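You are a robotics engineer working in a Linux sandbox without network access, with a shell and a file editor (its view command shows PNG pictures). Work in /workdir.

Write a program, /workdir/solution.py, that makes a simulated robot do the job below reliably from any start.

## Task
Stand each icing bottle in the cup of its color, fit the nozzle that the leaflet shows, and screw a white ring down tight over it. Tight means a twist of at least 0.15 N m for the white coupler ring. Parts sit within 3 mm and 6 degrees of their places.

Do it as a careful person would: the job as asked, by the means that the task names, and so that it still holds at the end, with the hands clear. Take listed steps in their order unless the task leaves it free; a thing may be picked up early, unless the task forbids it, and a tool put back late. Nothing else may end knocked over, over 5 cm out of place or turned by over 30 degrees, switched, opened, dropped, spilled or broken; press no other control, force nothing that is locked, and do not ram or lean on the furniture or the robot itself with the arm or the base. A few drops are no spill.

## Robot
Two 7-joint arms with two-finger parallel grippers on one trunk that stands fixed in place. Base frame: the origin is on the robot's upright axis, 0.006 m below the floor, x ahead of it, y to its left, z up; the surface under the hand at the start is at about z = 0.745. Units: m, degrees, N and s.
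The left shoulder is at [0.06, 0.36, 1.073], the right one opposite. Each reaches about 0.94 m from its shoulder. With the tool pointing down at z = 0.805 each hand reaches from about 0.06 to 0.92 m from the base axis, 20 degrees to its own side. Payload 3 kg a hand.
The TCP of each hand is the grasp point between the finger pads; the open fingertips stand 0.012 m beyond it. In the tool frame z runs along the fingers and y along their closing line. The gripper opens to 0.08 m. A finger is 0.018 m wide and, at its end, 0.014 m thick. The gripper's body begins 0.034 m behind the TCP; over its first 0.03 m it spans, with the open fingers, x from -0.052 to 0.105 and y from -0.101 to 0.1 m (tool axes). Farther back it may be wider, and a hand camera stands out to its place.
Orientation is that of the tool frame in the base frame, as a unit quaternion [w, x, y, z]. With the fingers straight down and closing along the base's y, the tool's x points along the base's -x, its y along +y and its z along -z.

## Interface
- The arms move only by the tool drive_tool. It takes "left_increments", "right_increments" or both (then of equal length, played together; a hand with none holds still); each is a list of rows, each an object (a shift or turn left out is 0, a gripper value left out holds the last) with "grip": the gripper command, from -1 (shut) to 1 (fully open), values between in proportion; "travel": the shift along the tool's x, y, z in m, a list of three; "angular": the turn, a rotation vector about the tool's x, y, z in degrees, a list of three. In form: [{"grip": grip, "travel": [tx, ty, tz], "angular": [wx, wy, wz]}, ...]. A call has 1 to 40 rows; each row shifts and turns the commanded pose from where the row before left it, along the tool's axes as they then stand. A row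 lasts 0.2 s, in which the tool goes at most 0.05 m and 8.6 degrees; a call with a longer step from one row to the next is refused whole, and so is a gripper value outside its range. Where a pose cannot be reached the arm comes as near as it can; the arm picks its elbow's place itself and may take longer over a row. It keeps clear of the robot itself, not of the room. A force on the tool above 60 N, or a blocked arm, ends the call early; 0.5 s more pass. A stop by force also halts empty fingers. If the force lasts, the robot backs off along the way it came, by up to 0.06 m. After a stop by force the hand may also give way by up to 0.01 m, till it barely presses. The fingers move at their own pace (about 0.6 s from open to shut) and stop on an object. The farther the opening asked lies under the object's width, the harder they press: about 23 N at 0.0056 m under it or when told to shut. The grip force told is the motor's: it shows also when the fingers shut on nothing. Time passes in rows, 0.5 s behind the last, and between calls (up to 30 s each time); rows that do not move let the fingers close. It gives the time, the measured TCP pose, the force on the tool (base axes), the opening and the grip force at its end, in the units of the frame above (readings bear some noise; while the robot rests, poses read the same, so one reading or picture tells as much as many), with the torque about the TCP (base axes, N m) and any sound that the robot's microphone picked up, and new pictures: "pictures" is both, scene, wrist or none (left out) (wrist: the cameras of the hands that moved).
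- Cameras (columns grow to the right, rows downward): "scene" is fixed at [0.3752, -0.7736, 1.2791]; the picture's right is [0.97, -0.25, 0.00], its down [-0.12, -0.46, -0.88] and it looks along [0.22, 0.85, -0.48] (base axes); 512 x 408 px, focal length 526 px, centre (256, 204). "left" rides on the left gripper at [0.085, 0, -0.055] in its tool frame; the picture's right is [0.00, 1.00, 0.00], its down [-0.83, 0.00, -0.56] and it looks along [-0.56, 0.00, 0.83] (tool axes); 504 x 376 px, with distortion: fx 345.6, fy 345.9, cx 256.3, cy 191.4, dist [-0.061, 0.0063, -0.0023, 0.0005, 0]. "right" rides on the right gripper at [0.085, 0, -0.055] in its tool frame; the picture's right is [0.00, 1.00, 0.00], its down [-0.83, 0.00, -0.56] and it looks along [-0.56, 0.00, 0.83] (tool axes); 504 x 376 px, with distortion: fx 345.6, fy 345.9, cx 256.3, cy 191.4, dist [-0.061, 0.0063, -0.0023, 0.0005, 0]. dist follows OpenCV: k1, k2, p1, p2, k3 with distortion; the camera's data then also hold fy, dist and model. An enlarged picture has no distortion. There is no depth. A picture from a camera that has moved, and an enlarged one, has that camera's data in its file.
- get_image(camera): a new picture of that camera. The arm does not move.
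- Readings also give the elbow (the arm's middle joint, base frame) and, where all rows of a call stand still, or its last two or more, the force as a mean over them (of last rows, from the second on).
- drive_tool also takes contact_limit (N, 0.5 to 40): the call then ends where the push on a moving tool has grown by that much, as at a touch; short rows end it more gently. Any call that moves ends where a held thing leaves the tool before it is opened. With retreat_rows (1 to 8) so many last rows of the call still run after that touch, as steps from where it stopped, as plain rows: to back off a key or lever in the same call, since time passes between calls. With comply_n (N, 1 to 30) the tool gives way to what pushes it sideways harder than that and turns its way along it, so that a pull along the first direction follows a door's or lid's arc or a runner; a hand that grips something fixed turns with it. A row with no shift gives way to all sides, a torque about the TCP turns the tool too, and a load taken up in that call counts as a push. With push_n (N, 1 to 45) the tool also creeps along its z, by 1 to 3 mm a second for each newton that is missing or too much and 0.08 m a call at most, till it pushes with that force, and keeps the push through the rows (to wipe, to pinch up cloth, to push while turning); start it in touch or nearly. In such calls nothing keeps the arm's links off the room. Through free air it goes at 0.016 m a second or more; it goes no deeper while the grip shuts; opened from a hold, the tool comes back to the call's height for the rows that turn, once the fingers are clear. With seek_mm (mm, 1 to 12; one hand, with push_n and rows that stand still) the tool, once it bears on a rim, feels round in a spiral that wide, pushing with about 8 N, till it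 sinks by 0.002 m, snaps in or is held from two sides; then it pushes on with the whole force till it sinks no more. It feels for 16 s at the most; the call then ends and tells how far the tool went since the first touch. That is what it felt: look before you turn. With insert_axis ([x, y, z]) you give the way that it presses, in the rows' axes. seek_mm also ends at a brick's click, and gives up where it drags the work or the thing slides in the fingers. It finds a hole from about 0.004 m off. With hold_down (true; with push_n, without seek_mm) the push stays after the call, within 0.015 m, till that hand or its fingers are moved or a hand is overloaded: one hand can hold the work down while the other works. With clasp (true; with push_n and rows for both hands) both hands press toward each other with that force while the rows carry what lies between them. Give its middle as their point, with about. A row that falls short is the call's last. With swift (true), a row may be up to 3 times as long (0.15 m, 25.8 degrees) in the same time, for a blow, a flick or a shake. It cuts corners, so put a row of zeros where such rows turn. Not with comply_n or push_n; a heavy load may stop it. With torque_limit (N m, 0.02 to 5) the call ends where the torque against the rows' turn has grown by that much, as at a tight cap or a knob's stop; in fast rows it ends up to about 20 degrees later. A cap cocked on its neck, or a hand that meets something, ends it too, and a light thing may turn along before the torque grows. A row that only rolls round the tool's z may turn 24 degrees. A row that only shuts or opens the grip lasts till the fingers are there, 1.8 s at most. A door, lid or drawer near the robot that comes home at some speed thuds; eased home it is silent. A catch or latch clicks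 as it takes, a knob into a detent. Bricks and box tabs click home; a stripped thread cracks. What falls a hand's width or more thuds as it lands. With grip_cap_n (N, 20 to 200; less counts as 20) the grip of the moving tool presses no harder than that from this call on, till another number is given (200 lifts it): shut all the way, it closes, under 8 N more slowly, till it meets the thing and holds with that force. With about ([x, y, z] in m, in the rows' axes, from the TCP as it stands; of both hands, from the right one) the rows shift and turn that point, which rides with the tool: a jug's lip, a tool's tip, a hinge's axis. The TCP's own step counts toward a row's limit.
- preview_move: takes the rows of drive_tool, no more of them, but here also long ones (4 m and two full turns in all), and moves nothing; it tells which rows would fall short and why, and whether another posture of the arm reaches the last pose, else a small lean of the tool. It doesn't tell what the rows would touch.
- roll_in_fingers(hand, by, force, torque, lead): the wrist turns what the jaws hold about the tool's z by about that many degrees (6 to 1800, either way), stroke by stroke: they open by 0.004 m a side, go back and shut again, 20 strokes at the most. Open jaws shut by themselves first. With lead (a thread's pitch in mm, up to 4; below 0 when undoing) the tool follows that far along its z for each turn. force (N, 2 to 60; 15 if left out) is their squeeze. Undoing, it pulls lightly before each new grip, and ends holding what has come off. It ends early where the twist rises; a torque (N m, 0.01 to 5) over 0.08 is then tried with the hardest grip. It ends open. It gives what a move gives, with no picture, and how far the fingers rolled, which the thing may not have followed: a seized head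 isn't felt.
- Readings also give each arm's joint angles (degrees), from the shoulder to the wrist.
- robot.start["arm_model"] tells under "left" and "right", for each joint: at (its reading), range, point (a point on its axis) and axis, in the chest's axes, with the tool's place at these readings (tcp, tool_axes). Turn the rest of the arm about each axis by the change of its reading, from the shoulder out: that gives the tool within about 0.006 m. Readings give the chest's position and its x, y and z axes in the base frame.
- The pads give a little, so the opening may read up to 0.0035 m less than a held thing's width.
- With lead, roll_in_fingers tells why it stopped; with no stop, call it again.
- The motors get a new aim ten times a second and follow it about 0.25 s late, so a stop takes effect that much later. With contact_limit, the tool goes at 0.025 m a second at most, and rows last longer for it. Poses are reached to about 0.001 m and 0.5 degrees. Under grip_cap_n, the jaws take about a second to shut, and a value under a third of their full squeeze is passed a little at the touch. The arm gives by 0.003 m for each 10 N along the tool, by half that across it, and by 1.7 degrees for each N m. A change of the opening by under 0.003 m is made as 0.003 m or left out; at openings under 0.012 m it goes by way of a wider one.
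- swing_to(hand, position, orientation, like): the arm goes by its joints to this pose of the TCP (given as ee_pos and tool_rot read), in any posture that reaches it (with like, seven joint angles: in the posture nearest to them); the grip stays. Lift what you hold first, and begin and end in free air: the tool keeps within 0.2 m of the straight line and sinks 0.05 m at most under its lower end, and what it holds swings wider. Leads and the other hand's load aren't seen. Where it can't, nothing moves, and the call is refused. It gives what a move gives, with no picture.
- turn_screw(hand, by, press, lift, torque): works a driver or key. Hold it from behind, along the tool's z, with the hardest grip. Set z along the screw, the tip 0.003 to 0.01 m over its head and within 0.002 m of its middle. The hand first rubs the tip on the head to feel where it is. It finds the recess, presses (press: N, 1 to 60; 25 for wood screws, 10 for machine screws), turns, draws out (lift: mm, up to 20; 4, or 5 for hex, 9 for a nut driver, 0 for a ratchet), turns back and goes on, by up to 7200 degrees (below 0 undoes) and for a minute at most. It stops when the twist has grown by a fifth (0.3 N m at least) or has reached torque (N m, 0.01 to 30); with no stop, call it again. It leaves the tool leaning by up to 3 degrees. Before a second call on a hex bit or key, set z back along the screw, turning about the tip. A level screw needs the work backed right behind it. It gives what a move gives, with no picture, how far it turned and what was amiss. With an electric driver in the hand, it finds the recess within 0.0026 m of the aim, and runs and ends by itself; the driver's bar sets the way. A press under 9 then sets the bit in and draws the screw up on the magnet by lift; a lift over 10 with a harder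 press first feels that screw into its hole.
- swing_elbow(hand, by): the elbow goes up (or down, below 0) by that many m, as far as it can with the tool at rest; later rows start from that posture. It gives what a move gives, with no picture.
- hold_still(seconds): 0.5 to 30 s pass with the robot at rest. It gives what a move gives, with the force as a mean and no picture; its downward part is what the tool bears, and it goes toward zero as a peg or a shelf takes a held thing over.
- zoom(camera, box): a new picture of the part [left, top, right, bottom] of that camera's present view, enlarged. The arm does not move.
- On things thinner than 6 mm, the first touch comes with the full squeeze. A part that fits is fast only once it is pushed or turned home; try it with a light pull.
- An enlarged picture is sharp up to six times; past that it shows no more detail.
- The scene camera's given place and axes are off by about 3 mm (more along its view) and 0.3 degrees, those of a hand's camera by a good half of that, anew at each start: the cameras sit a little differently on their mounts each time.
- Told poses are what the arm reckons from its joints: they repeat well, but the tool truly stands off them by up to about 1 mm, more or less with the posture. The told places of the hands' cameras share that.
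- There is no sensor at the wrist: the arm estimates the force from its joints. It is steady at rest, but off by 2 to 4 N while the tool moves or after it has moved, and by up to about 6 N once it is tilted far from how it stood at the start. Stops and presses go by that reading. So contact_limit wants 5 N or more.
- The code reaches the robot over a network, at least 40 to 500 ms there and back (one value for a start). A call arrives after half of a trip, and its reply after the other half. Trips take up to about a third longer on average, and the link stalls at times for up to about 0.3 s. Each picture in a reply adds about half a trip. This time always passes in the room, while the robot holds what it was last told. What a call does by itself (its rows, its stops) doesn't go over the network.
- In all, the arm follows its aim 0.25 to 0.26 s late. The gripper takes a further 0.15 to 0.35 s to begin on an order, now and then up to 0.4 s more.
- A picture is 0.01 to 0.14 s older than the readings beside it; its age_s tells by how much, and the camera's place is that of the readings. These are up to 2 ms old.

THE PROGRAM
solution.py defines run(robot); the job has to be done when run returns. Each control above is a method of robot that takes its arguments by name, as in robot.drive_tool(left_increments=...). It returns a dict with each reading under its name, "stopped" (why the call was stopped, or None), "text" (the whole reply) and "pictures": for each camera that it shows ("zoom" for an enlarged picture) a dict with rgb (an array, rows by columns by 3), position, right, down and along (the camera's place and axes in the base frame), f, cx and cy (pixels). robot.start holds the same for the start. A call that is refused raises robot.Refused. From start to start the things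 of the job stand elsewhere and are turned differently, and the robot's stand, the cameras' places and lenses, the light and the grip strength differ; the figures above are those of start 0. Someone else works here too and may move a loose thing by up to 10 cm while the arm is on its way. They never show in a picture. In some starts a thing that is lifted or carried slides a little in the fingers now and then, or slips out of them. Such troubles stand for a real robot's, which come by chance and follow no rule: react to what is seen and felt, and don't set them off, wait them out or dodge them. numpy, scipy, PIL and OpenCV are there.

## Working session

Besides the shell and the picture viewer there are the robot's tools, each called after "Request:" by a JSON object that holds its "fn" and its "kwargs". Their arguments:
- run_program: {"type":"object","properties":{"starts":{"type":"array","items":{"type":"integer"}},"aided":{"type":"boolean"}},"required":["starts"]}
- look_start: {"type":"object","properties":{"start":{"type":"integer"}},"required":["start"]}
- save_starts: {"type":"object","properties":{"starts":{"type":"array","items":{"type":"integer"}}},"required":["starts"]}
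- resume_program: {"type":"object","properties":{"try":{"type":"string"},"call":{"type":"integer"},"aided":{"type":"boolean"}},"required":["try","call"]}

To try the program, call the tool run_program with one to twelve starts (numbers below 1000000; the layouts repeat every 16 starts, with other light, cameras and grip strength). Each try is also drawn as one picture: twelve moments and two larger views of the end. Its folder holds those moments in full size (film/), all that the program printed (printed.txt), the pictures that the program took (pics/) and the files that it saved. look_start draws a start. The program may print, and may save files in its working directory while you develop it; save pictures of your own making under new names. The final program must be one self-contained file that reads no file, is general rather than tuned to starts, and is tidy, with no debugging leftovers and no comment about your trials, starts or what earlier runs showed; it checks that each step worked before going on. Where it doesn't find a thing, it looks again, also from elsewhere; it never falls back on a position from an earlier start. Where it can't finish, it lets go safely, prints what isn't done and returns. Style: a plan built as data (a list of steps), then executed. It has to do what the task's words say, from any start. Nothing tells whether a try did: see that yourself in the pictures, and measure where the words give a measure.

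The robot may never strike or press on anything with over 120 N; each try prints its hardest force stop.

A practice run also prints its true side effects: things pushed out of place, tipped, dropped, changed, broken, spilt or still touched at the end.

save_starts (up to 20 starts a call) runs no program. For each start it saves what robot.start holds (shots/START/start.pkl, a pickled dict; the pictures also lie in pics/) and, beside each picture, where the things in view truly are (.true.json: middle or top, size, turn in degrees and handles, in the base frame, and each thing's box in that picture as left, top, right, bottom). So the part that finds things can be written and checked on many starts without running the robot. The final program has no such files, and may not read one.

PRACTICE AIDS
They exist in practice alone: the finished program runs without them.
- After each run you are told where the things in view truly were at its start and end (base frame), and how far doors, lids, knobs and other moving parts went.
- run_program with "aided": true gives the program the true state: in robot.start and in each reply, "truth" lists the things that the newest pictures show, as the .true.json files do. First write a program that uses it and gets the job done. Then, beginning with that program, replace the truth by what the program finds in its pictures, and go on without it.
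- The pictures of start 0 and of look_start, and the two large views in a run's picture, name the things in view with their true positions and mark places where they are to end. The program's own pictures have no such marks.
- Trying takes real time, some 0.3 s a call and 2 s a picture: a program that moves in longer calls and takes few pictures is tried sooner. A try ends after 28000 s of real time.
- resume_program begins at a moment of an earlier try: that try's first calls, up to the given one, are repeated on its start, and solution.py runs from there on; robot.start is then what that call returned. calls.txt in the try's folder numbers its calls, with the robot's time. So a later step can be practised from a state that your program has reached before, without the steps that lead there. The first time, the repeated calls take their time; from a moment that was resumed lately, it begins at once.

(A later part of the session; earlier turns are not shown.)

```bash
cd /workdir; wc -l src/*.py; cat src/00_head.py src/10_shapes.py
```

```text
   93 src/00_head.py
  179 src/10_shapes.py
   58 src/15_gripper.py
  291 src/20_vision.py
  332 src/30_scene.py
  166 src/40_arm.py
  181 src/45_planner.py
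  580 src/50_job.py
 1880 total
"""Icing set: stand each bottle in its cup, fit its nozzle, screw a ring down tight.

All parts are solids of revolution.  They are found, in any pose, by matching their
outlines to the edges in several pictures of the hand cameras.  The job is a list of
steps (see make_plan); each step looks before it acts, checks what came of it, and is
taken up again if a part was moved, slid in the fingers or fell.

Lengths are in metres and angles in degrees, unless a table of sizes says millimetres.
"""
import itertools
from collections import Counter, namedtuple
from contextlib import suppress
from copy import copy
from dataclasses import dataclass, replace
from functools import partial

import cv2
import numpy as np
from scipy import ndimage
from scipy.spatial import cKDTree
from scipy.spatial.transform import Rotation

MM = 0.001
X, Y, Z = np.eye(3)
DOWN = np.diag([-1.0, 1.0, -1.0])  # tool axes with the fingers straight down


# ------------------------------------------------------------------------ geometry

def norm(v):
    return np.linalg.norm(v, axis=-1)


def unit(v):
    return v / np.maximum(norm(v), 1e-12)[..., None]


def turn(axis, degrees):
    return Rotation.from_rotvec(np.radians(degrees) * np.asarray(axis)).as_matrix()


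def angle(a, b):
    return np.degrees(np.arctan2(norm(np.cross(a, b)), np.sum(a * b, axis=-1)))


def angle_about(a, b, axis):
    return np.degrees(np.arctan2(np.cross(a, b) @ axis, a @ b))


def swing(a, b):
    """The smallest rotation that takes direction a to direction b."""
    return turn(unit(np.cross(a, b + [1e-9, 2e-9, 0])), angle(a, b))


def wrap(degrees):
    return (degrees + 180) % 360 - 180


def lattice(*ranges):
    """All points whose coordinates come from the given ranges."""
    return np.stack(np.meshgrid(*ranges, indexing='ij'), -1).reshape(-1, len(ranges))


def spaced(low, high, step):
    return np.linspace(low, high, int(np.ceil((high - low) / step)) + 1)


class Pose(namedtuple('Pose', 'pos rot')):
    """A frame: its origin, and its axes as the columns of a matrix."""

    @property
    def axis(self):
        return self.rot[:, 2]

    def world(self, points):
        return points @ self.rot.T + self.pos

    def local(self, points):
        return (points - self.pos) @ self.rot

    def inverse(self):
        return Pose(-self.pos @ self.rot, self.rot.T)

    def shifted(self, by):
        return Pose(self.pos + by, self.rot)

    def is_near(self, other, distance, degrees):
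        return norm(self.pos - other.pos) < distance and angle(self.rot.T, other.rot.T).max() < degrees

    def __matmul__(self, other):
        return Pose(self.world(other.pos), self.rot @ other.rot)


# -------------------------------------------------------------------------- shapes

class Solid:
    """A solid of revolution about z, at its nominal size.

    outer and inner list (radius, height) in mm from the base up; a third entry marks a
    circle that shows as an edge even where it is no part of the silhouette.  coat gives
    the heights between which the outside has the colour that the thing is named for.
    """

    def __init__(self, name, coat, outer, inner=()):
        self.name = name
        corners = list(outer) + list(inner[::-1] or [(0, outer[-1][1]), (0, 0)])
        self.corners = np.array([c[:2] for c in corners]) * MM
        self.marked = np.array([len(c) > 2 for c in corners])
        self.outer = self.corners[:len(outer)]
        self.inner = self.corners[len(outer):][::-1]
        self.radius, self.height = self.corners.max(0)
        self.reach = np.hypot(self.radius, self.height / 2)
        self.sides = np.roll(self.corners, -1, 0) - self.corners
        self.normals = unit(self.sides[:, ::-1] * [1, -1])
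        self.skin = np.concatenate([
            self.circle(*(corner + share * side), 2.5 * MM)[0]
            for corner, side in zip(self.corners, self.sides)
            for share in spaced(0, 1, 2.5 * MM / norm(side))[:-1]])
        self.coat = np.concatenate([self.circle(self.radius_at(z), z, 2.5 * MM)[0]
                                    for z in spaced(*coat, 2.5) * MM])

    @staticmethod
    def circle(radius, height, step):
        """Points of a circle about z, and their outward directions."""
        a = np.linspace(0, 2 * np.pi, int(2 * np.pi * radius / step) + 1, endpoint=False)
        out = np.stack([np.cos(a), np.sin(a), 0 * a], -1)
        return radius * out + height * Z, out

    def radius_at(self, height):
        return np.interp(height, self.outer[:, 1], self.outer[:, 0])

    def droop(self, axes):
        """How far the lowest point lies below the middle, for each direction of the axis."""
        r, z = self.corners.T
        return (norm(axes[..., :2])[..., None] * r - axes[..., 2:] * (z - self.height / 2)).max(-1)

    def contains(self, points, slack=0.25 * MM):
        r, z = np.hypot(points[..., 0], points[..., 1]), points[..., 2]
        return ((z > slack) & (z < self.height - slack)
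                & (r < self.radius_at(z) - slack)
                & (r > np.interp(z, self.inner[:, 1], self.inner[:, 0]) + slack))

    def hides(self, points, eye):
        """Which of the points the solid screens from the eye."""
        rays = unit(eye - points)
        gap = self.height / 2 * Z - points
        nearest = np.sum(gap * rays, -1)
        close = norm(gap - nearest[:, None] * rays) < self.reach
        along = nearest[close, None] + np.linspace(-self.reach, self.reach, 40)
        probes = points[close, None] + along[..., None] * rays[close, None]
        close[close] = (self.contains(probes) & (along > 0)).any(1)
        return close

    def outline(self, eye, step):
        """Points and tangents of the edges that an eye at this place sees."""
        points, tangents = [], []
        bearing, off_axis = np.arctan2(eye[1], eye[0]), np.hypot(eye[0], eye[1])
        for i, ((r, z), (nr, nz), side) in enumerate(zip(self.corners, self.normals, self.sides)):
            rim, out = self.circle(r, z, step)
            sight = np.stack([np.sum((eye - rim) * out, -1), eye[2] - rim[:, 2]], -1)
            before, after = sight @ self.normals[i - 1] > 0, sight @ self.normals[i] > 0
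            convex = self.normals[i - 1] @ side < 0
            shown = (before | after if convex else before & after) if self.marked[i] \
                else (before != after) & convex
            shown &= r > 0
            points.append(rim[shown])
            tangents.append(out[shown][:, [1, 0, 2]] * [-1, 1, 0])
            graze = nr * r + nz * (z - eye[2])
            if nr > 0 and abs(graze) < nr * off_axis:
                stations = (r, z) + np.arange(step / 2, norm(side), step)[:, None] * unit(side)
                for a in bearing + np.arccos(graze / (nr * off_axis)) * np.array([-1, 1]):
                    plane = np.array([[np.cos(a), np.sin(a), 0], Z])
                    points.append(stations @ plane)
                    tangents.append(np.tile(unit(side) @ plane, (len(stations), 1)))
        points, tangents = np.concatenate(points), np.concatenate(tangents)
        seen = ~self.hides(points, eye)
        return points[seen], tangents[seen]


class Wire:
    """Straight edges, given by their ends in mm, that are always in sight."""
    height = 0.0

    def __init__(self, segments):
        self.segments = np.array(segments) * MM
        self.reach = norm(self.segments).max()

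    def outline(self, eye, step):
        runs = [(a + np.arange(step / 2, norm(b - a), step)[:, None] * unit(b - a), unit(b - a))
                for a, b in self.segments]
        return (np.concatenate([points for points, _ in runs]),
                np.concatenate([np.tile(way, (len(points), 1)) for points, way in runs]))


def nozzle_solid(tip, mouth):
    return Solid('nozzle', (5, 32), [(15.1, 0), (15.1, 1.2), (12.9, 1.21), (12.9, 12), (tip, 42)],
                 [(12, 0, 'edge'), (11, 11), (1, 13), (1, 41.99), mouth])


BOTTLE = Solid('bottle', (20, 59),
               [(23.5, 0), (25, 2), (25, 55.5), (14.9, 63.3, 'edge'), (15.6, 66),
                (15.7, 76.3), (9.55, 76.31), (9.55, 82.5), (8, 86.2), (6.8, 86.3, 'edge')])
RING = Solid('ring', (2, 15), [(20.85, 0, 'edge'), (20.85, 16, 'edge')],
             [(16.4, 0, 'edge'), (16.4, 13), (13.4, 13.01, 'edge'), (13.4, 16, 'edge')])
CUP = Solid('cup', (8, 15), [(26.3, 0), (26.31, 5.99), (31, 6, 'edge'), (31, 17, 'edge'), (30.6, 19.5)],
            [(26.2, 0, 'edge'), (26.2, 17, 'edge'), (28.4, 19.5)])
NOZZLES = {'blue': nozzle_solid(5.8, (4.5, 42)),
           'gold': nozzle_solid(6.8, (5.5, 42, 'edge')),
           'silver': nozzle_solid(4.4, (3.6, 42, 'edge'))}
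ICINGS = ('pink', 'yellow', 'green')
SHAPES = {'bottle': dict.fromkeys(ICINGS, BOTTLE), 'ring': {'white': RING}, 'nozzle': NOZZLES}


@dataclass(eq=False)
class Thing:
    """A shape at a size and a place."""
    shape: object
    scale: float
    pose: Pose
    colour: str = ''
    match: float = 0.0    # how well the pictures bore that out
    seated: bool = False  # it has been put in its place, and so stands upright
    fast: bool = False    # it cannot leave its place

    def __str__(self):
        return f'{self.colour} {self.shape.name}'

    @property
    def kind(self):
        return self.shape.name

    @property
    def middle(self):
        return self.station(self.shape.height / 2)

    @property
    def tilt(self):
        return angle(self.pose.axis, Z)

    @property
    def bottom(self):
        return self.middle[2] - self.shape.droop(self.pose.axis) * self.scale

    @property
    def skin(self):
        return self.pose.world(self.shape.skin * self.scale)

    def station(self, height):
        """The point of the axis at this nominal height."""
        return self.pose.pos + self.pose.axis * height * self.scale

    def placed(self, middle, rot):
        return replace(self, pose=Pose(middle - rot[:, 2] * self.shape.height * self.scale / 2, rot))

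    def overlaps(self, other):
        """Whether both could be sightings of the same thing."""
        return self.kind == other.kind and norm(self.middle - other.middle) < 15 * MM

    def nominal(self, points):
        return self.pose.local(points) / self.scale

    def contains(self, points, slack):
        return self.shape.contains(self.nominal(points), slack)

    def hides(self, points, eye):
        return self.shape.hides(self.nominal(points), self.nominal(eye))

    def outline(self, eye, step):
        points, tangents = self.shape.outline(self.nominal(eye), step)
        return self.pose.world(points * self.scale), tangents @ self.pose.rot.T
```

```bash
cd /workdir; cat src/30_scene.py
```

```text
# --------------------------------------------------------------------------- scene

PLATE = 4 * MM     # nominal heights over the table: the caddy's plate,
BOARD = 10 * MM    # the peg board
PEG = 18 * MM      # and its pegs
REACH = 0.94       # parts are not sought farther ahead than the arms get
# The share of its outline that the pictures have to show before a part is believed.
SURE = {'bottle': 0.5, 'ring': 0.5, 'nozzle': 0.43}
LIKELY = {'bottle': 0.38, 'ring': 0.42, 'nozzle': 0.33, 'cup': 0.4}
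CERTAIN = 0.58
LEAD = 0.6  # the share of SURE that is worth a closer look


class Setback(Exception):
    """Something did not go as planned; the step has to look and try again."""


class Unseen(Setback):
    """There is no good view of something."""


class DeadEnd(Setback):
    """A setback that trying again will hardly mend."""


def sheet(origin, first, second, step):
    """Points that fill the parallelogram spanned by two vectors."""
    shares = lattice(spaced(0, 1, step / norm(first)), spaced(0, 1, step / norm(second)))
    return origin + shares @ np.array([first, second])


def biggest_patch(mask):
    labels, count = ndimage.label(mask)
    return mask & (labels == 1 + np.argmax(np.bincount(labels.ravel(), minlength=count + 2)[1:]))


class Leaflet:
    """The leaflet on its stand.  Its frame has x to the reader's right and y up the page."""
    SLOPE = 55
    ASPECT = 0.77

    def __init__(self, foot):
        """Place it by the straight run among points that may belong to its lower edge."""
        if len(foot) < 50:
            raise Setback('the leaflet is not in sight')
        frames = [turn(Z, heading - 90) for heading in np.arange(-45, 45, 0.5)]
        depths = [np.sort(foot @ frame[:, 1]) for frame in frames]
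        votes = np.array([np.searchsorted(d, d + 8 * MM) - np.arange(len(d)) for d in depths])
        best, first = np.unravel_index(votes.argmax(), votes.shape)
        across, back, up = (foot @ frames[best]).T
        edge = np.sort(across[abs(back - depths[best][first] - 4 * MM) < 6 * MM])
        left, *_, right = max(np.split(edge, np.flatnonzero(np.diff(edge) > 0.06) + 1), key=len)
        self.frame = Pose(frames[best] @ [(left + right) / 2, depths[best][first], up[0]],
                          frames[best] @ turn(X, self.SLOPE))
        self.width = right - left + 4 * MM
        self.height = self.ASPECT * self.width

    def bulk(self):
        """Points that fill the room taken by the leaflet and its stand."""
        width = self.width + 0.01
        face = self.frame.world(sheet(-width / 2 * X, width * X, (self.height + 0.015) * Y, 12 * MM))
        return np.concatenate([face - share * (face - self.frame.pos) * Z for share in (0, 0.4, 0.75)])

    def hides(self, points, eye):
        points, eye = self.frame.local(points), self.frame.local(eye)
        depth = np.minimum(points[..., 2:], 0)
        x, y, _ = np.moveaxis(points + (eye - points) * depth / (depth - eye[2]), -1, 0)
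        return (points[..., 2] < -MM) & (abs(x) < self.width / 2) & (y > 0) & (y < self.height)

    @property
    def last_picture(self):
        """The middle of the picture of the finished set."""
        return self.frame.world(0.23 * self.height * Y)

    def read(self, view):
        """Which nozzle the finished set shows on the bottle of each colour."""
        page = lattice(np.arange(60, -61, -1), np.arange(-100, 101), [0])[:, [1, 0, 2]] * self.width / 400
        page = (self.last_picture + page @ self.frame.rot.T).reshape(121, 201, 3)
        seen, rgb = view.sees(page), sample(view.rgb, view.project(page))
        if seen.mean() < 0.8:
            raise Unseen('the leaflet is partly out of sight')
        tints = seen * (chroma(rgb) - chroma(np.median(rgb[seen], 0)))
        shoulders = []
        for icing in ICINGS:
            share = tints / PALETTE[icing]
            painted = (abs(share) > 0.6) & (abs(np.angle(share)) < 0.45)
            rows, columns = np.nonzero(biggest_patch(ndimage.binary_opening(painted, iterations=3)))
            if len(rows) < 100:
                raise Unseen(f'the leaflet shows no {icing} bottle')
            shoulders.append(complex(columns.mean(), rows.min()))
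        spacing = np.ptp(np.real(shoulders)) / 2
        spot = spacing * as_complex(lattice(np.linspace(-0.06, 0.06, 5), np.linspace(-0.52, -0.34, 7)))
        above = as_complex(sample(as_pairs(tints), np.add.outer(shoulders, spot))).mean(1)
        readings = sorted((sum(abs(PALETTE[name] - tint) ** 2 for name, tint in zip(names, above)), names)
                          for names in itertools.permutations(NOZZLES))
        if readings[1][0] - readings[0][0] < 0.3:
            raise Unseen('the nozzles on the leaflet cannot be told apart')
        return dict(zip(ICINGS, readings[0][1]))


class Scene:
    """What is known of the table and of all that stands on it."""

    def __init__(self, sweeps):
        """Map the table from a sweep of views by each camera."""
        views = sum(sweeps, [])
        self.parts, self.cups = [], {}
        self.lost = []     # parts that turned out not to be where they seemed
        self.leads = []    # what else the last views showed that might be a missing part, the likeliest first
        self.botched = []  # tool poses at which a grasp failed
        self.find_level(sweeps)
        self.find_caddy(views)
        self.map_table(views)
        self.fixed = cKDTree(np.concatenate(self.fixtures))

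    # Things that stay where they are

    def find_level(self, sweeps):
        """The table's height and the size of the set, from the bottles and rings on it.
        The cameras do not quite agree, so each one judges by itself."""
        spots = lattice(spaced(0.3, 0.9, 3 * MM), spaced(-0.65, 0.5, 3 * MM))
        levels = 0.742 + np.array([-0.012, -0.004, 0.004, 0.012])
        found = []
        for views, shape in itertools.product(sweeps, (RING, BOTTLE)):
            search = Search(views, [], np.array([0.6, 0, levels.mean()]))
            for guess in search.best(shape, 1.0, spots, levels, STANDING, 3):
                thing = refine(refine(guess, views, ANY_SIZE), views, ANY_SIZE)
                if thing.match > SURE[thing.kind] and sum(view.sees(thing.middle) for view in views) > 2:
                    found.append(thing)
        if len(found) < 2:
            raise Setback('too few bottles and rings are in sight')
        self.table = np.median([thing.pose.pos[2] for thing in found])
        self.scale = np.median([thing.scale for thing in found])

    def find_caddy(self, views):
        floor = self.table + PLATE * self.scale
        search = Search(views, [], np.array([0.6, 0, floor]))
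        spots = lattice(spaced(0.35, 0.85, 2.5 * MM), spaced(-0.5, 0.45, 2.5 * MM))
        guesses = search.best(CUP, self.scale, spots, [floor], STANDING, 8)
        found = [refine(cup, views, LEVEL) for cup in guesses]
        rows = [(a, b, c) for a, b, c in itertools.permutations(found, 3)
                if 0.065 < norm(a.middle - b.middle) < 0.12
                and norm(a.middle + c.middle - 2 * b.middle) < 8 * MM]
        if not rows:
            raise Setback('the caddy is not in sight')
        row = max(rows, key=lambda cups: sum(cup.match for cup in cups))
        tints = [tint_of(cup, views, row) for cup in row]
        names = min(itertools.permutations(ICINGS),
                    key=lambda names: sum(abs(PALETTE[n] - tint) ** 2 for n, tint in zip(names, tints)))
        self.cups = {name: replace(cup, colour=name, seated=True, fast=True) for name, cup in zip(names, row)}
        along = unit(row[2].middle - row[0].middle)
        length, width = 0.3 * self.scale * along, 0.09 * self.scale * np.cross(Z, along)
        self.fixtures = [sheet(row[1].pose.pos - (length + width) / 2, length, width, 4 * MM)]

    def map_table(self, views):
        """The table's extent, the leaflet and the peg board, from where the table's colour shows."""
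        xs, ys = np.arange(0.2, 1.2, 4 * MM), np.arange(-0.9, 0.8, 4 * MM)
        cells = lattice(xs, ys, [self.table]).reshape(len(xs), len(ys), 3)
        middle = (abs(cells[..., 0] - 0.55) < 0.2) & (abs(cells[..., 1] + 0.05) < 0.45)
        bare, white = np.zeros(middle.shape, bool), np.zeros(middle.shape)
        for view in views:
            seen, rgb = view.sees(cells), sample(cv2.GaussianBlur(view.rgb, (0, 0), 1), view.project(cells))
            table = np.median(rgb[seen & middle], 0)
            alike = abs(chroma(rgb) - chroma(table)) < 0.16
            pale = ~alike & (abs(chroma(rgb) - PALETTE['white']) < 0.25) & (rgb[..., 0] > 1.4 * table[0])
            bare |= seen & alike & (rgb.sum(-1) > 0.5 * table.sum())
            white += seen * np.where(pale, 1, -1)
        top = biggest_patch(ndimage.binary_opening(bare, iterations=3))
        hull = cv2.convexHull(np.argwhere(top)[:, ::-1])[:, 0]
        inside = cv2.fillConvexPoly(np.uint8(top), hull, 1) > 0
        behind = cells[..., 0] > min(cup.middle[0] for cup in self.cups.values()) + 0.05
        footprint = biggest_patch(ndimage.binary_opening(inside & ~bare & behind, iterations=9))
        foot = ndimage.binary_dilation(footprint, iterations=20) & ~bare & np.roll(bare, 2, 0)
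        self.leaflet = Leaflet(cells[foot & inside])
        self.fixtures.append(self.leaflet.bulk())
        for view in views:
            view.leaflet = self.leaflet
        inside &= ~self.leaflet.hides(cells, 100 * Z)
        self.spots = cells[ndimage.binary_erosion(inside, iterations=3) & (cells[..., 0] < REACH)][:, :2]
        self.place_board(cells, inside & (white > 0), views)
        corners = cells[hull[:, 1], hull[:, 0]]
        for a, b in zip(corners, np.roll(corners, 1, 0)):
            if abs(b - a)[0] > abs(b - a)[1] or a[0] > 0.7:  # all sides but the near one may have a wall
                self.fixtures.append(sheet(a, b - a, 0.45 * Z, 15 * MM))

    def place_board(self, cells, white, views):
        half = np.array([100, 30, 0])
        corners = half * np.array([(1, 1, 0), (-1, 1, 0), (-1, -1, 0), (1, -1, 0)])
        rim = Wire(list(zip(corners, np.roll(corners, 1, 0))))
        offsets = (cells[:61, :61] - cells[30, 30]) / self.scale / MM
        guesses = []
        for heading in range(0, 180, 4):
            stamp = (abs(offsets @ turn(Z, heading)) <= half).all(-1)
            filled = cv2.filter2D(np.float32(white), -1, stamp / stamp.sum())
            centre = cells.reshape(-1, 3)[filled.argmax()] + 14 * MM * Z
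            guesses.append(Thing(rim, self.scale, Pose(centre, turn(Z, heading)), match=filled.max()))
        board = max(guesses, key=lambda guess: guess.match)
        self.board = board.middle
        if board.match < 0.5:
            return
        board = refine(board, views, (20, 20, 5, 0, 0, 10, 0), spans=(8, 5, 3, 2, 1))
        length, width = (board.pose.rot * 2 * half * MM * self.scale).T[:2]
        top = sheet(board.middle - (length + width) / 2, length, width, 4 * MM)
        peg = np.concatenate([Solid.circle(r * MM, PEG * self.scale, 3 * MM)[0] for r in (4, 8)])
        self.fixtures += [top, top[::3] - 6 * MM * Z]
        foot = np.append(board.middle[:2], self.table)
        self.fixtures += [peg + foot + share * length for share in (-0.32, 0, 0.32)]

    # Loose parts

    def things(self, without=()):
        return [thing for thing in [*self.cups.values(), *self.parts] if thing not in without]

    def of_kind(self, kind):
        return [part for part in self.parts if part.kind == kind]

    def missing(self, kind):
        """The colours of the parts of this kind whose place is not known."""
        known = [part.colour for part in self.of_kind(kind)]
        return ['white'] * (3 - len(known)) if kind == 'ring' else [c for c in SHAPES[kind] if c not in known]

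    def confirm(self, guess, views, others):
        """The best fit of a guessed part.  A ring looks much the same either way up, so both are tried."""
        guesses = [guess] + [guess.placed(guess.middle, guess.pose.rot @ DOWN)] * (guess.shape is RING)
        return max((self.fit(guess, views, others) for guess in guesses), key=lambda part: part.match)

    def fit(self, guess, views, others):
        """Fit a guessed part and name its colour; its match is 0 if it cannot be there."""
        shapes = SHAPES[guess.kind]
        others = [o for o in others if norm(o.middle - guess.middle) < 0.15]
        part = refine(guess, views, ANY_POSE, others, (2.5, 1.6, 1.0))
        tint = tint_of(part, views, others)
        colour = nearest_colour(tint, shapes)
        part = refine(replace(part, shape=shapes[colour], colour=colour), views, ANY_POSE, others, (1.2, 0.7))
        if part.tilt < 10:
            straight = refine(part.placed(part.middle, np.eye(3)), views, UPRIGHT, others, (1.2, 0.7))
            if straight.match > 0.93 * part.match:
                part = straight
        skin = part.skin[::3]
        leeway = max([5 * MM] + [norm(view.eye - part.middle) / 50 for view in views])
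        sunk = part.bottom < self.table - leeway or any(
            np.mean(o.contains(skin + 3 * MM * Z, 2 * MM) & o.contains(skin - 3 * MM * Z, 2 * MM)) > 0.04
            for o in others)
        props = np.concatenate([self.fixed_near(part.middle, 0.07)] + [o.skin for o in others])
        afloat = part.bottom > self.table + leeway and cKDTree(props).query(skin)[0].min() > 5 * MM
        if sunk or afloat or abs(tint - PALETTE[colour]) > 0.3 + 0.3 * abs(PALETTE[colour]):
            part.match = 0.0
        return part

    def seek(self, kind, views, spots, levels, axes):
        """Likely poses of a part of this kind, the best first."""
        if not len(spots):
            return []
        others = self.things()
        search = Search(views, [o for o in others if o.shape is not CUP], np.append(spots.mean(0), levels[0]))
        shape = SHAPES[kind][self.missing(kind)[0]]
        found = [self.confirm(guess, [view for view in views if view.sees(guess.middle)], others)
                 for guess in search.best(shape, self.scale, spots, levels, axes, 12)]
        return sorted(found, key=lambda part: -part.match)

    def discover(self, views, closely=True):
        """Seek the missing parts: standing first, then on the bottles, lying and, in close views, leaning.
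        The odder a pose, the better it has to match."""
        def in_sight(spots, level):
            return spots[sum(view.sees(np.insert(spots, 2, level, 1)) for view in views) > 1]

        def on_bottles():
            around = lattice(*[spaced(-10 * MM, 10 * MM, 2.5 * MM)] * 2)
            return np.reshape([bottle.middle[:2] + around for bottle in self.of_kind('bottle')], (-1, 2))

        low, high = np.array([0, PLATE, BOARD]), spaced(66 * MM, 96 * MM, 3 * MM)
        rounds = [(False, low, dict.fromkeys(SHAPES, STANDING)),
                  (True, high, dict.fromkeys(('ring', 'nozzle'), directions(0, 15, 30))),
                  (False, low, RESTING),
                  (False, np.array([0, 5, 11, 20]) * MM, dict.fromkeys(SHAPES, ANY_AXIS))]
        self.leads = []
        for raised, levels, axes in rounds if closely else rounds[:-1]:
            levels = self.table + self.scale * levels
            for kind in filter(self.missing, axes):
                spots = in_sight(on_bottles() if raised else self.spots, levels[0] + 0.01)
                for part in filter(self.is_news, self.seek(kind, views, spots, levels, axes[kind])):
                    if self.credit(part) > SURE[kind] and self.showing(part, views):
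                        self.parts.append(part)
                    elif self.credit(part) > LEAD * SURE[kind] and not any(map(part.overlaps, self.leads)):
                        self.leads.append(part)
        self.leads = sorted(filter(self.is_news, self.leads), key=self.credit, reverse=True)

    def credit(self, part):
        """A part's match, less a deduction for not standing and another for not lying flat on the table."""
        return part.match - 0.06 * (part.tilt > 10) * (1 + (part.bottom > self.table + 2.5 * MM))

    def is_news(self, part):
        """Whether a sighting is of a missing part, and not of something that was taken for one before."""
        return (part.colour in self.missing(part.kind) and not any(map(part.overlaps, self.parts))
                and not any(part.overlaps(other) and part.match < min(other.match + 0.1, CERTAIN)
                            for other in self.lost))

    def showing(self, thing, views):
        """The views that show enough of a thing to judge it by."""
        others = [other for other in self.things([thing]) if norm(other.middle - thing.middle) < 0.15]

        def extent(view, screens):
            return len(visible_outline(thing, view, screens)[0])

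        return [view for view in views if view.sees(thing.skin[::10]).mean() > 0.85
                and norm(view.eye - thing.middle) < 0.5 and extent(view, others) > 0.3 * extent(view, [])]

    def update(self, views):
        """Correct what these views show anew, forget what is gone, and seek what is missing."""
        for thing in self.things():
            showing = self.showing(thing, views)
            if len(showing) < 2:
                continue
            if thing.seated:
                freedom = LEVEL if thing.shape is CUP else UPRIGHT
                seen = refine(thing, showing, freedom, self.things([thing]))
            else:
                seen = self.confirm(thing, showing, self.things([thing]))
            if seen.match > (SURE if seen.tilt > 10 else LIKELY)[thing.kind] and seen.colour == thing.colour:
                thing.pose, thing.match = seen.pose, seen.match
            elif not thing.fast:
                self.forget(thing)
        self.discover(views)

    def forget(self, part):
        self.parts.remove(part)
        self.lost.append(part)

    def fixed_near(self, point, radius):
        return self.fixed.data[self.fixed.query_ball_point(point, radius)]
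```

```bash
cd /workdir; sed -n 1,330p src/50_job.py
```

```text
# ------------------------------------------------------------------------ handling

ENTRY = {'bottle': 20 * MM, 'nozzle': 10 * MM, 'ring': 45 * MM}  # how deep each part goes onto its seat
IN_FINGERS = (0, 1, 10, 0, 0, 0, 5)  # what one camera can tell of a held part, in the tool's axes


def has_stayed(thing, seen):
    return seen.match > 0.25 and norm(seen.middle - thing.middle) < 5 * MM


class Handler:
    """Looks at things and moves them, with one hand at a time while the other one rests."""

    def __init__(self, robot):
        self.arms = [Arm(robot, side) for side in ('left', 'right')]
        self.arm = self.arms[0]  # the one at work
        self.held = None         # the part in its fingers, posed in the tool's frame
        self.first_sight = None  # and how it looked when it was taken
        self.scene = None
        self.surveys = 0

    def use(self, arm):
        for other in self.arms:
            if other is not arm:
                self.park(other)
        self.arm = arm

    def park(self, arm):
        """Lift the hand to the height of its shoulder, and fold the arm from there."""
        if norm(arm.tool.pos - arm.rest.pos) > 0.02:
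            self.arm = arm
            inward = max(-arm.sign * angle_about(X, arm.tool.pos - arm.shoulder, Z), 5)
            aloft = arm.shoulder + turn(Z, -arm.sign * inward) @ (0.56 * X)
            self.travel(arm.upright(aloft, np.clip(arm.posture(arm.tool).twist, -120, 120)))
            arm.fold()

    def travel(self, goal):
        """Go to a pose by a clear route; a held part comes down slowly at the end."""
        arm = self.arm
        arm.raise_elbow()
        load = self.held.skin[::8] if self.held else None
        route = Room(self.scene).route(arm, goal, load) if self.scene else [goal]
        for pose in route:
            if self.held and pose.pos[2] < arm.tool.pos[2] - 5 * MM:
                arm.feel(pose, 5 * MM, 10)
            else:
                arm.move(pose)

    # Looking

    def survey(self):
        """Look over the whole table, from other places each time."""
        forward, aside, height = ((0, 0, 1.06), (0.07, -0.06, 1.03), (-0.03, -0.03, 1.0))[self.surveys % 3]
        self.surveys += 1
        sweeps = [], []
        for arm, views, ys in zip(self.arms, sweeps, ((0.32, 0.18, 0.02), (-0.5, -0.32, -0.14))):
            self.use(arm)
            self.park(arm)
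            for x, y, lean in [(0.46, y, 22) for y in ys] + [(0.62, y, 12) for y in ys[::-1]]:
                rot = turn(X, 8 if y > 0.3 else 0) @ turn(Y, lean) @ DOWN
                self.travel(Pose(np.array([x + forward, y + aside, height]), rot))
                if arm.opening < 0.07:
                    arm.grip(0.08)
                views.append(self.look())
        self.scene = self.scene or Scene(sweeps)
        self.scene.discover(sum(sweeps, []), closely=False)
        self.follow_leads()

    def look(self):
        return self.arm.look(self.scene and self.scene.leaflet)

    def views_of(self, point, distance, count, headings=range(0, 360, 30), favourite=None):
        """Views of a point from several sides, all by the favourite arm if it can, else by the nearer one."""
        room, views = Room(self.scene), []
        for arm in sorted(self.arms, key=lambda arm: (arm is not favourite, self.remoteness(arm, point))):
            poses = room.viewpoints(arm, point, distance, count, headings)
            if len(poses) >= min(count, 2):
                self.use(arm)
                for pose in poses:
                    self.travel(pose)
                    views.append(self.look())
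                return views
        raise Unseen('no camera can get a view of the place')

    def remoteness(self, arm, point):
        return norm(arm.shoulder - point) - 0.1 * (arm is self.arm)

    def inspect(self, point, favourite=None):
        self.scene.update(self.views_of(point, 0.18, 2, favourite=favourite))

    def examine(self, part):
        """Look closely at a part; tells whether it is there."""
        try:
            self.inspect(part.middle)
        except Unseen:
            self.scene.forget(part)
        return part in self.scene.parts

    def follow_leads(self):
        """Examine the likeliest of the things that might be a missing part."""
        for lead in self.scene.leads[:3]:
            if lead.colour in self.scene.missing(lead.kind):
                self.scene.parts.append(lead)
                self.examine(lead)

    def verify(self, parts):
        """Examine those parts of which there is some doubt."""
        for part in parts:
            if part in self.scene.parts and (part.match < CERTAIN or part.tilt > 10):
                self.examine(part)

    def search(self, wanted):
        """Look for missing parts, till wanted() lists none: around where one was last,
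        all over the table, and where it may hide."""
        scene = self.scene
        foot = scene.leaflet.frame.world(np.outer([-0.45, 0, 0.45], scene.leaflet.width * X))
        nooks = [scene.board, *(cup.middle for cup in scene.cups.values()), *foot]
        traces = [part.middle for part in scene.lost if part.colour in wanted()][-2:]
        for place in [*traces, None, *nooks, None]:
            if not wanted():
                return
            known = list(scene.parts)
            with suppress(Unseen):
                if place is None:
                    self.survey()
                else:
                    scene.update(self.views_of(np.append(place[:2], scene.table + 0.02), 0.3, 3))
                    self.follow_leads()
            self.verify([part for part in scene.parts if part not in known])
        if wanted():
            scene.lost.clear()
            raise DeadEnd(f'no {" or ".join(wanted())} part is to be seen')

    # Taking and setting down

    def pick_up(self, part, hold):
        self.use(hold.arm)
        try:
            self.close_on(part, hold)
        except Setback:
            self.scene.botched.append(hold.tool)
            raise
        self.scene.parts.remove(part)
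        centred = self.arm.tool.local(hold.part.pose.pos) * (X + Z)
        in_hand = Pose(centred, hold.tool.rot.T @ hold.part.pose.rot)
        self.held = replace(part, pose=in_hand, match=0.0, seated=False)
        self.first_sight = self.sight_of(self.held, self.look())

    def close_on(self, part, hold):
        """Take a last look from just over the part, go down to it and shut the fingers."""
        arm, hover = hold.arm, hold.tool.shifted(-HOVER * hold.tool.axis)
        self.travel(hover)
        arm.grip(hold.opening)
        arm.settle(hover, 1.2 * MM)
        view = self.look()
        seen = refine(part, [view], LEVEL, self.scene.things([part]))
        if self.scene.showing(part, [view]) and not has_stayed(part, seen):
            raise Setback(f'the {part} is no longer where it was')
        arm.feel(hold.tool, 5 * MM, 9)
        if norm(arm.tool.pos - hold.tool.pos) > 4 * MM:
            arm.back_off()
            raise Setback(f'something is in the way of the {part}')
        arm.settle(hold.tool, 1 * MM)
        arm.grip(0)
        if not -5 * MM < arm.opening - width_at(part, hold.tool) < 6 * MM:
            arm.grip(hold.opening)
            arm.back_off()
            raise Setback(f'the fingers missed the {part}')

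    def carried(self):
        """The held part, where it is now."""
        return replace(self.held, pose=self.arm.tool @ self.held.pose)

    def sight_of(self, held, view):
        """How far out along the fingers, and how big, a held part looks."""
        tool = self.arm.tool
        seen = refine(replace(held, pose=tool @ held.pose), [view], IN_FINGERS, axes=tool.rot)
        return replace(seen, pose=tool.inverse() @ seen.pose)

    def has_slid(self, view):
        before, now = self.first_sight, self.sight_of(self.first_sight, view)
        return (abs(now.scale / before.scale - 1) > 0.04 or norm(now.middle - before.middle) > 2 * MM
                or now.match < 0.6 * before.match)

    def set_down(self, seat=None, support=None):
        """Put the held part on its seat, or on the table if it cannot go there as it is held,
        and look at the result."""
        arm, target = self.arm, (seat or self.carried()).middle
        for _ in range(4):
            transfer = Transfer(self.scene, self.arms, self.carried(), seat, target)
            hold = transfer.setting_down(arm, self.held.pose.inverse())
            if not hold:
                raise Setback(f'there is no room to set the {self.held} down')
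            if seat and norm(hold.part.middle - seat.middle) < MM:
                seat, down = None, self.seat_on(support, hold.tool)
            else:
                self.travel(hold.tool.shifted(1.1 * AMPLE * Z))
                down = self.lower(hold.tool, 0) < 15 * MM
            if down:
                self.let_go(hold.opening)
                self.inspect(hold.part.middle, arm)
                return
        raise Setback(f'the {self.held} does not go down')

    def seat_on(self, support, tool):
        """Bring the held part down on its support; tells whether it went home."""
        entry = ENTRY[self.held.kind] * self.held.scale
        self.travel(tool.shifted((entry + 1.1 * AMPLE) * Z))
        view = self.look()
        seen = refine(support, [view], LEVEL, self.scene.things([support]) + [self.carried()])
        steady = has_stayed(support, seen)
        if self.has_slid(view) or not (steady or support.fast):
            return False
        tool = tool.shifted(steady * (seen.middle - support.middle) / 2)
        if self.lower(tool, min(entry, 20 * MM)) > 4 * MM:
            self.arm.wriggle()
            self.check_held()
        return self.arm.tool.pos[2] - tool.pos[2] < 5 * MM

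    def lower(self, tool, entry):
        """Lower the held part till it bears on something; tells how far short of the pose that was."""
        arm, near = self.arm, tool.shifted((entry + 4 * MM) * Z)
        arm.move(tool.shifted((arm.tool.pos - tool.pos) * Z))
        if not arm.feel(near, 5 * MM, 8):
            arm.settle(near)
            arm.feel(tool.shifted(-8 * MM * Z))
        self.check_held()
        return arm.tool.pos[2] - tool.pos[2]

    def check_held(self):
        """Tell from the opening whether the held part has slid down to a thinner place, or slipped out."""
        if not self.held:
            return
        arm, part = self.arm, self.carried()
        for drop in spaced(0, 45 * MM, 3 * MM):
            slid = replace(part, pose=part.pose.shifted(-drop * Z))
            if arm.opening > max(width_at(slid, arm.tool) - 7 * MM, 8 * MM):
                self.held = replace(slid, pose=arm.tool.inverse() @ slid.pose)
                return
        self.held = None
        self.scene.lost.append(part)
        arm.grip(arm.opening + 20 * MM)
        raise Setback(f'the {part} slipped out of the fingers')

    def let_go(self, opening):
        self.scene.parts.append(self.carried())
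        self.held = None
        self.arm.grip(opening)
        self.arm.back_off()

    def recover(self):
        """After a setback: end up with an empty hand."""
        arm = self.arm
        arm.wait(2)
        self.check_held()
        try:
            if self.held and self.carried().bottom > self.scene.table + 10 * MM:
                self.set_down()
        finally:
            self.check_held()
            if self.held:
                arm.feel(arm.tool.shifted((self.scene.table - self.carried().bottom - 5 * MM) * Z))
                self.let_go(arm.opening + 15 * MM)


# ------------------------------------------------------------------------ screwing

THREAD = 3 * MM  # nominal pitch
STROKE = 290     # how far the wrist turns at a time
TIGHT = 0.15     # N m
READINGS = 12    # of the torque, for one measure
HARDEST = 50     # N; the push stays under the force at which the robot stops


class Press:
    """Bears down with the fingertips.  The arm gives, so its aim lies deeper than the tool."""
    GIVE, GIVE_ACROSS, CREEP = 0.52 * MM, 0.2 * MM, 0.13 * MM  # for each newton

    def __init__(self, arm, spot):
        self.arm, self.spot = arm, spot
        self.offset = np.zeros(3)  # of the aim, since the touch
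        self.idle = arm.force      # what the force reads in free air

    def __enter__(self):
        self.touch(-STROKE / 2)
        return self

    def __exit__(self, *failure):
        self.release()

    def touch(self, twist):
        arm = self.arm
        arm.settle(arm.upright(self.spot, twist))
        self.idle = arm.force
        if not arm.feel(arm.tool.shifted(-18 * MM * Z), 2 * MM, 6):
            raise Setback('the fingertips found no ring')

    def release(self):
        self.arm.shift(-self.offset, 3)
        self.arm.shift(5 * MM * Z, 1)
        self.offset = np.zeros(3)

    def bear(self, newtons):
        """Push straight down with this force, or as near to it as the robot lets the arm."""
        arm = self.arm
        for _ in range(9):
            force = arm.force - self.idle
            more = np.clip(min(newtons - force[2], HARDEST - arm.force[2]), -14, 14)
            if abs(more) < 2.5 and norm(force[:2]) < 5:
                return
            across = (self.CREEP * more * unit((arm.shoulder - arm.tool.pos) * (X + Y))
                      + self.GIVE_ACROSS * force + 0.3 * (self.spot - arm.tool.pos))
            by = across * (X + Y) - self.GIVE * more * Z
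            self.offset += by
            self.check(arm.shift(by, 2))

    def turn(self, newtons, degrees, step):
        """Turn under a push, from a fresh touch if the fingertips have wandered.
        Tells their height and the torque at the end."""
        arm = self.arm
        if norm((arm.tool.pos - self.spot)[:2]) > 3.2 * MM:
            self.release()
            self.touch(arm.posture(arm.tool).twist)
        self.bear(newtons)
        self.check(arm.roll(degrees, step))
        return arm.tool.pos[2] - FINGERTIP, arm.torque[2]

    def check(self, stopped):
        if stopped:
            self.offset = np.zeros(3)
```

```bash
cd /workdir; sed -n '331,$p' src/50_job.py
```

```text
            raise Setback(stopped)


def over(ring):
    """Where the tool stands just before its fingertips touch a ring's top."""
    return ring.station(RING.height) + (FINGERTIP + 5 * MM) * Z


def run_down(arm, ring):
    """Spin a ring down its thread, stroke by stroke, till it sinks no more."""
    before = np.inf
    for _ in range(7):
        with Press(arm, over(ring)) as press:
            for _ in range(3):
                top, _ = press.turn(14, STROKE / 3, 15)
        ring.pose = ring.pose.shifted((top - ring.station(RING.height)[2]) * Z)
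        arm.roll(-STROKE, 24)
        if before - top < 0.55 * THREAD * ring.scale * STROKE / 360:
            return
        before = top


def wrench(arm, ring):
    """Turn a ring till the bottle spins along in its cup, and again under the hardest push if that took
    too little twist.  Tells the twist, as the mean of several readings against those of the free hand."""
    arm.settle(arm.upright(over(ring), -STROKE / 2))
    idle = []
    for _ in range(READINGS):
        arm.roll(10, 5.1)
        idle.append(arm.torque[2])
    for newtons in (33, 55):
        with Press(arm, over(ring)) as press:
            press.turn(newtons, 30, 5.1)
            twist = np.mean([press.turn(newtons, 10, 5.1)[1] for _ in range(READINGS)]) - np.mean(idle)
        if twist > 2 * TIGHT:
            break
    return twist


# ------------------------------------------------------------------------- the job

KINDS = ('cup', 'bottle', 'nozzle', 'ring')  # a finished stack, from the bottom up
# Nominal heights over the cup's floor at which the parts are put on, and how far off its axis they may look.
SEATS = {'bottle': 0, 'nozzle': 77 * MM, 'ring': 75 * MM}
PLAY = {'bottle': 4.5 * MM, 'nozzle': 3.5 * MM, 'ring': 2.5 * MM}
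RING_RUN = 8 * MM  # how far a ring screws down from there


class Job(Handler):
    """The steps of the job, and the tests of whether they are done."""

    def __init__(self, robot):
        super().__init__(robot)
        self.nozzle_for = {}
        self.fitted = {icing: [] for icing in ICINGS}
        self.tight = set()
        self.stock_taken = False
        self.walled_in = []

    def read_leaflet(self):
        leaflet = self.scene.leaflet
        facing = angle_about(-Y, leaflet.frame.rot[:, 0], Z)
        for distance, askew in ((0.26, 0), (0.34, 20), (0.3, -20), (0.38, 0), (0.22, 10)):
            with suppress(Unseen):
                view, = self.views_of(leaflet.last_picture, distance, 1, [facing + askew])
                self.nozzle_for = leaflet.read(view)
                return
        raise Setback('the leaflet could not be read')

    def take_stock(self):
        """Make sure of all the parts, and note those that the bottles in their cups would wall in."""
        scene = self.scene
        self.inspect(np.mean([cup.middle for cup in scene.cups.values()], 0))
        self.verify(list(scene.parts))
        with suppress(DeadEnd):
            self.search(lambda: [colour for kind in SHAPES for colour in scene.missing(kind)])
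        finished = copy(scene)
        finished.parts = [Thing(shape, scene.scale, Pose(cup.station(SEATS[shape.name]), np.eye(3)))
                          for cup in scene.cups.values() for shape in (BOTTLE, NOZZLES['gold'], RING)]
        self.walled_in = [part for part in scene.parts if part.kind != 'bottle'
                          and not Transfer(finished, self.arms, part).picking_up(within=DETOUR + 2.5)]
        self.stock_taken = True

    def stack(self, icing):
        """The cup of this colour and the parts that are known to sit on it, from the bottom up."""
        parts = itertools.takewhile(lambda part: part in self.scene.parts, self.fitted[icing])
        return [self.scene.cups[icing], *parts]

    def is_fitted(self, kind, icing):
        return self.scene and len(self.stack(icing)) > KINDS.index(kind)

    def is_tight(self, icing):
        return icing in self.tight

    def loose(self):
        return [part for part in self.scene.parts if not any(part in self.stack(icing) for icing in ICINGS)]

    def in_the_way(self):
        """Nozzles and rings that the bottles yet to come would stand on or wall in."""
        cups = [self.scene.cups[icing] for icing in ICINGS if not self.is_fitted('bottle', icing)]
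        return [part for cup in cups for part in self.loose() if part.kind != 'bottle'
                and (norm(part.middle - cup.middle) < 0.06 or part in self.walled_in)]

    def clear_caddy(self):
        """Move one such part to the free table."""
        for part in self.in_the_way():
            if not self.examine(part) or self.carry(part):
                return
        raise DeadEnd('there is no room to take what is in the way')

    def carry(self, part, seat=None, support=None):
        """Move a part toward its seat, or first a neighbour that blocks it; tells whether either moved."""
        hold = Transfer(self.scene, self.arms, part, seat).picking_up()
        if hold:
            self.pick_up(part, hold)
            self.set_down(seat, support)
            return True
        for other in sorted(self.loose(), key=lambda other: norm(other.middle - part.middle))[1:4]:
            without = copy(self.scene)
            without.parts = [kept for kept in self.scene.parts if kept is not other]
            if other in self.scene.parts and Transfer(without, self.arms, part).picking_up():
                hold = self.examine(other) and Transfer(self.scene, self.arms, other).picking_up()
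                if hold:
                    self.pick_up(other, hold)
                    self.set_down()
                    return True
        return False

    def fit(self, kind, icing):
        """Bring a part onto its seat, or one stage nearer to it."""
        colour = {'bottle': icing, 'nozzle': self.nozzle_for.get(icing), 'ring': 'white'}[kind]
        below = self.stack(icing)
        support = below[kind != 'bottle']

        def candidates():
            return sorted((part for part in self.loose() if part.colour == colour),
                          key=lambda part: norm((part.middle - support.middle)[:2]))

        def on_seat():
            for part in candidates():
                off = part.pose.pos - support.station(SEATS[kind])
                if norm(off[:2]) < PLAY[kind] and -12 * MM < off[2] < 4 * MM and part.tilt < 6:
                    return part
            return None

        for other in self.loose():
            if other.colour != colour and norm((other.middle - support.middle)[:2]) < 0.035:
                if self.examine(other) and not self.carry(other):
                    raise DeadEnd(f'the {other} is in the way')
                return
        self.search(lambda: [] if candidates() else [colour])
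        part = candidates()[0]
        if self.examine(part) and self.stack(icing) == below and not on_seat():
            seat = replace(part, pose=Pose(support.station(SEATS[kind]), np.eye(3)))
            if not self.carry(part, seat, support):
                raise DeadEnd(f'there is no room to take the {part}')
        part = on_seat()
        if part and self.stack(icing) == below:
            part.seated, part.pose = True, part.placed(part.middle, np.eye(3)).pose
            self.fitted[icing] = below[1:] + [part]

    def tighten(self, icing):
        """Screw the ring down with the fingertips on its top, which makes the stack one piece."""
        _, bottle, nozzle, ring = self.stack(icing)
        arm = min(self.arms,
                  key=lambda arm: arm.strain(arm.upright(over(ring))) + self.remoteness(arm, ring.middle))
        bottle.fast = nozzle.fast = ring.fast = True
        if arm is not self.arm:
            self.inspect(ring.middle, arm)
        self.use(arm)
        hover = arm.upright(over(ring) + HOVER * Z, -STROKE / 2)
        self.travel(hover)
        arm.grip(32.5 * MM * ring.scale)
        arm.settle(hover, 1.2 * MM)
        arm.feel(hover.shifted(-HOVER * Z), 5 * MM)
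        try:
            run_down(arm, ring)
            twist = wrench(arm, ring)
        finally:
            arm.grip(0.05)
            arm.back_off()
        self.inspect(ring.middle, arm)
        print(f'the ring on the {icing} bottle took {twist:.2f} N m')
        if ring.pose.pos[2] > bottle.station(SEATS['ring'] - RING_RUN)[2] + 2.5 * MM:
            bottle.fast = nozzle.fast = ring.fast = ring.seated = False
            self.fitted[icing].remove(ring)
            raise Setback('the ring did not go down its thread')
        if twist < 1.2 * TIGHT:
            raise Setback('the ring may not be tight yet')
        self.tight.add(icing)


Step = namedtuple('Step', 'name action done needs tries')


def make_plan(job):
    """The steps in their order; each names the steps that have to be done before it."""
    look, read = 'look over the table', 'read the leaflet'
    names = {'bottle': 'stand the {} bottle in its cup', 'nozzle': 'fit the nozzle on the {} bottle',
             'ring': 'put a ring on the {} bottle', 'screw': 'screw the ring on the {} bottle tight'}

    def fitting(kind, icing, *needs):
        return Step(names[kind].format(icing), partial(job.fit, kind, icing),
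                    partial(job.is_fitted, kind, icing), [need.format(icing) for need in needs], 8)

    plan = [Step(look, job.survey, lambda: job.scene, [], 2),
            Step(read, job.read_leaflet, lambda: job.nozzle_for, [look], 1),
            Step('find all the parts', job.take_stock, lambda: job.stock_taken, [look], 2),
            Step('clear the caddy', job.clear_caddy, lambda: job.scene and not job.in_the_way(), [look], 10)]
    plan += [fitting('bottle', icing, look) for icing in ICINGS]
    plan += [fitting('nozzle', icing, names['bottle'], read) for icing in ICINGS]
    for icing in ICINGS:
        plan += [fitting('ring', icing, names['nozzle']),
                 Step(names['screw'].format(icing), partial(job.tighten, icing),
                      partial(job.is_tight, icing), [names['ring'].format(icing)], 2)]
    return plan


def run(robot):
    """Work at the first step that is open and can be taken, till there is none;
    then go through the plan again for the steps that were given up."""
    job = Job(robot)
    plan = make_plan(job)

    def attempt(name, action):
        """Tells the setback, if there was one; pictures that make no sense count as one."""
        try:
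            action()
        except (Setback, robot.Refused, ValueError, IndexError, cv2.error) as setback:
            print(f'{name}: {setback}')
            return setback
        return None

    def undone():
        return [step.name for step in plan if not step.done()]

    def next_step(tries):
        return next((step for step in plan if step.name in undone() and tries[step.name] < step.tries
                     and not set(step.needs) & set(undone())), None)

    for _ in range(3):
        tries = Counter()
        while step := next_step(tries):
            setback = attempt(step.name, step.action)
            tries[step.name] += step.tries if isinstance(setback, DeadEnd) else 1
            if setback:
                attempt('empty the hand', job.recover)
    for arm in job.arms:
        attempt('clear the hands', partial(job.park, arm))
    print('Not done: ' + '; '.join(undone()) if undone() else 'All done.')
```

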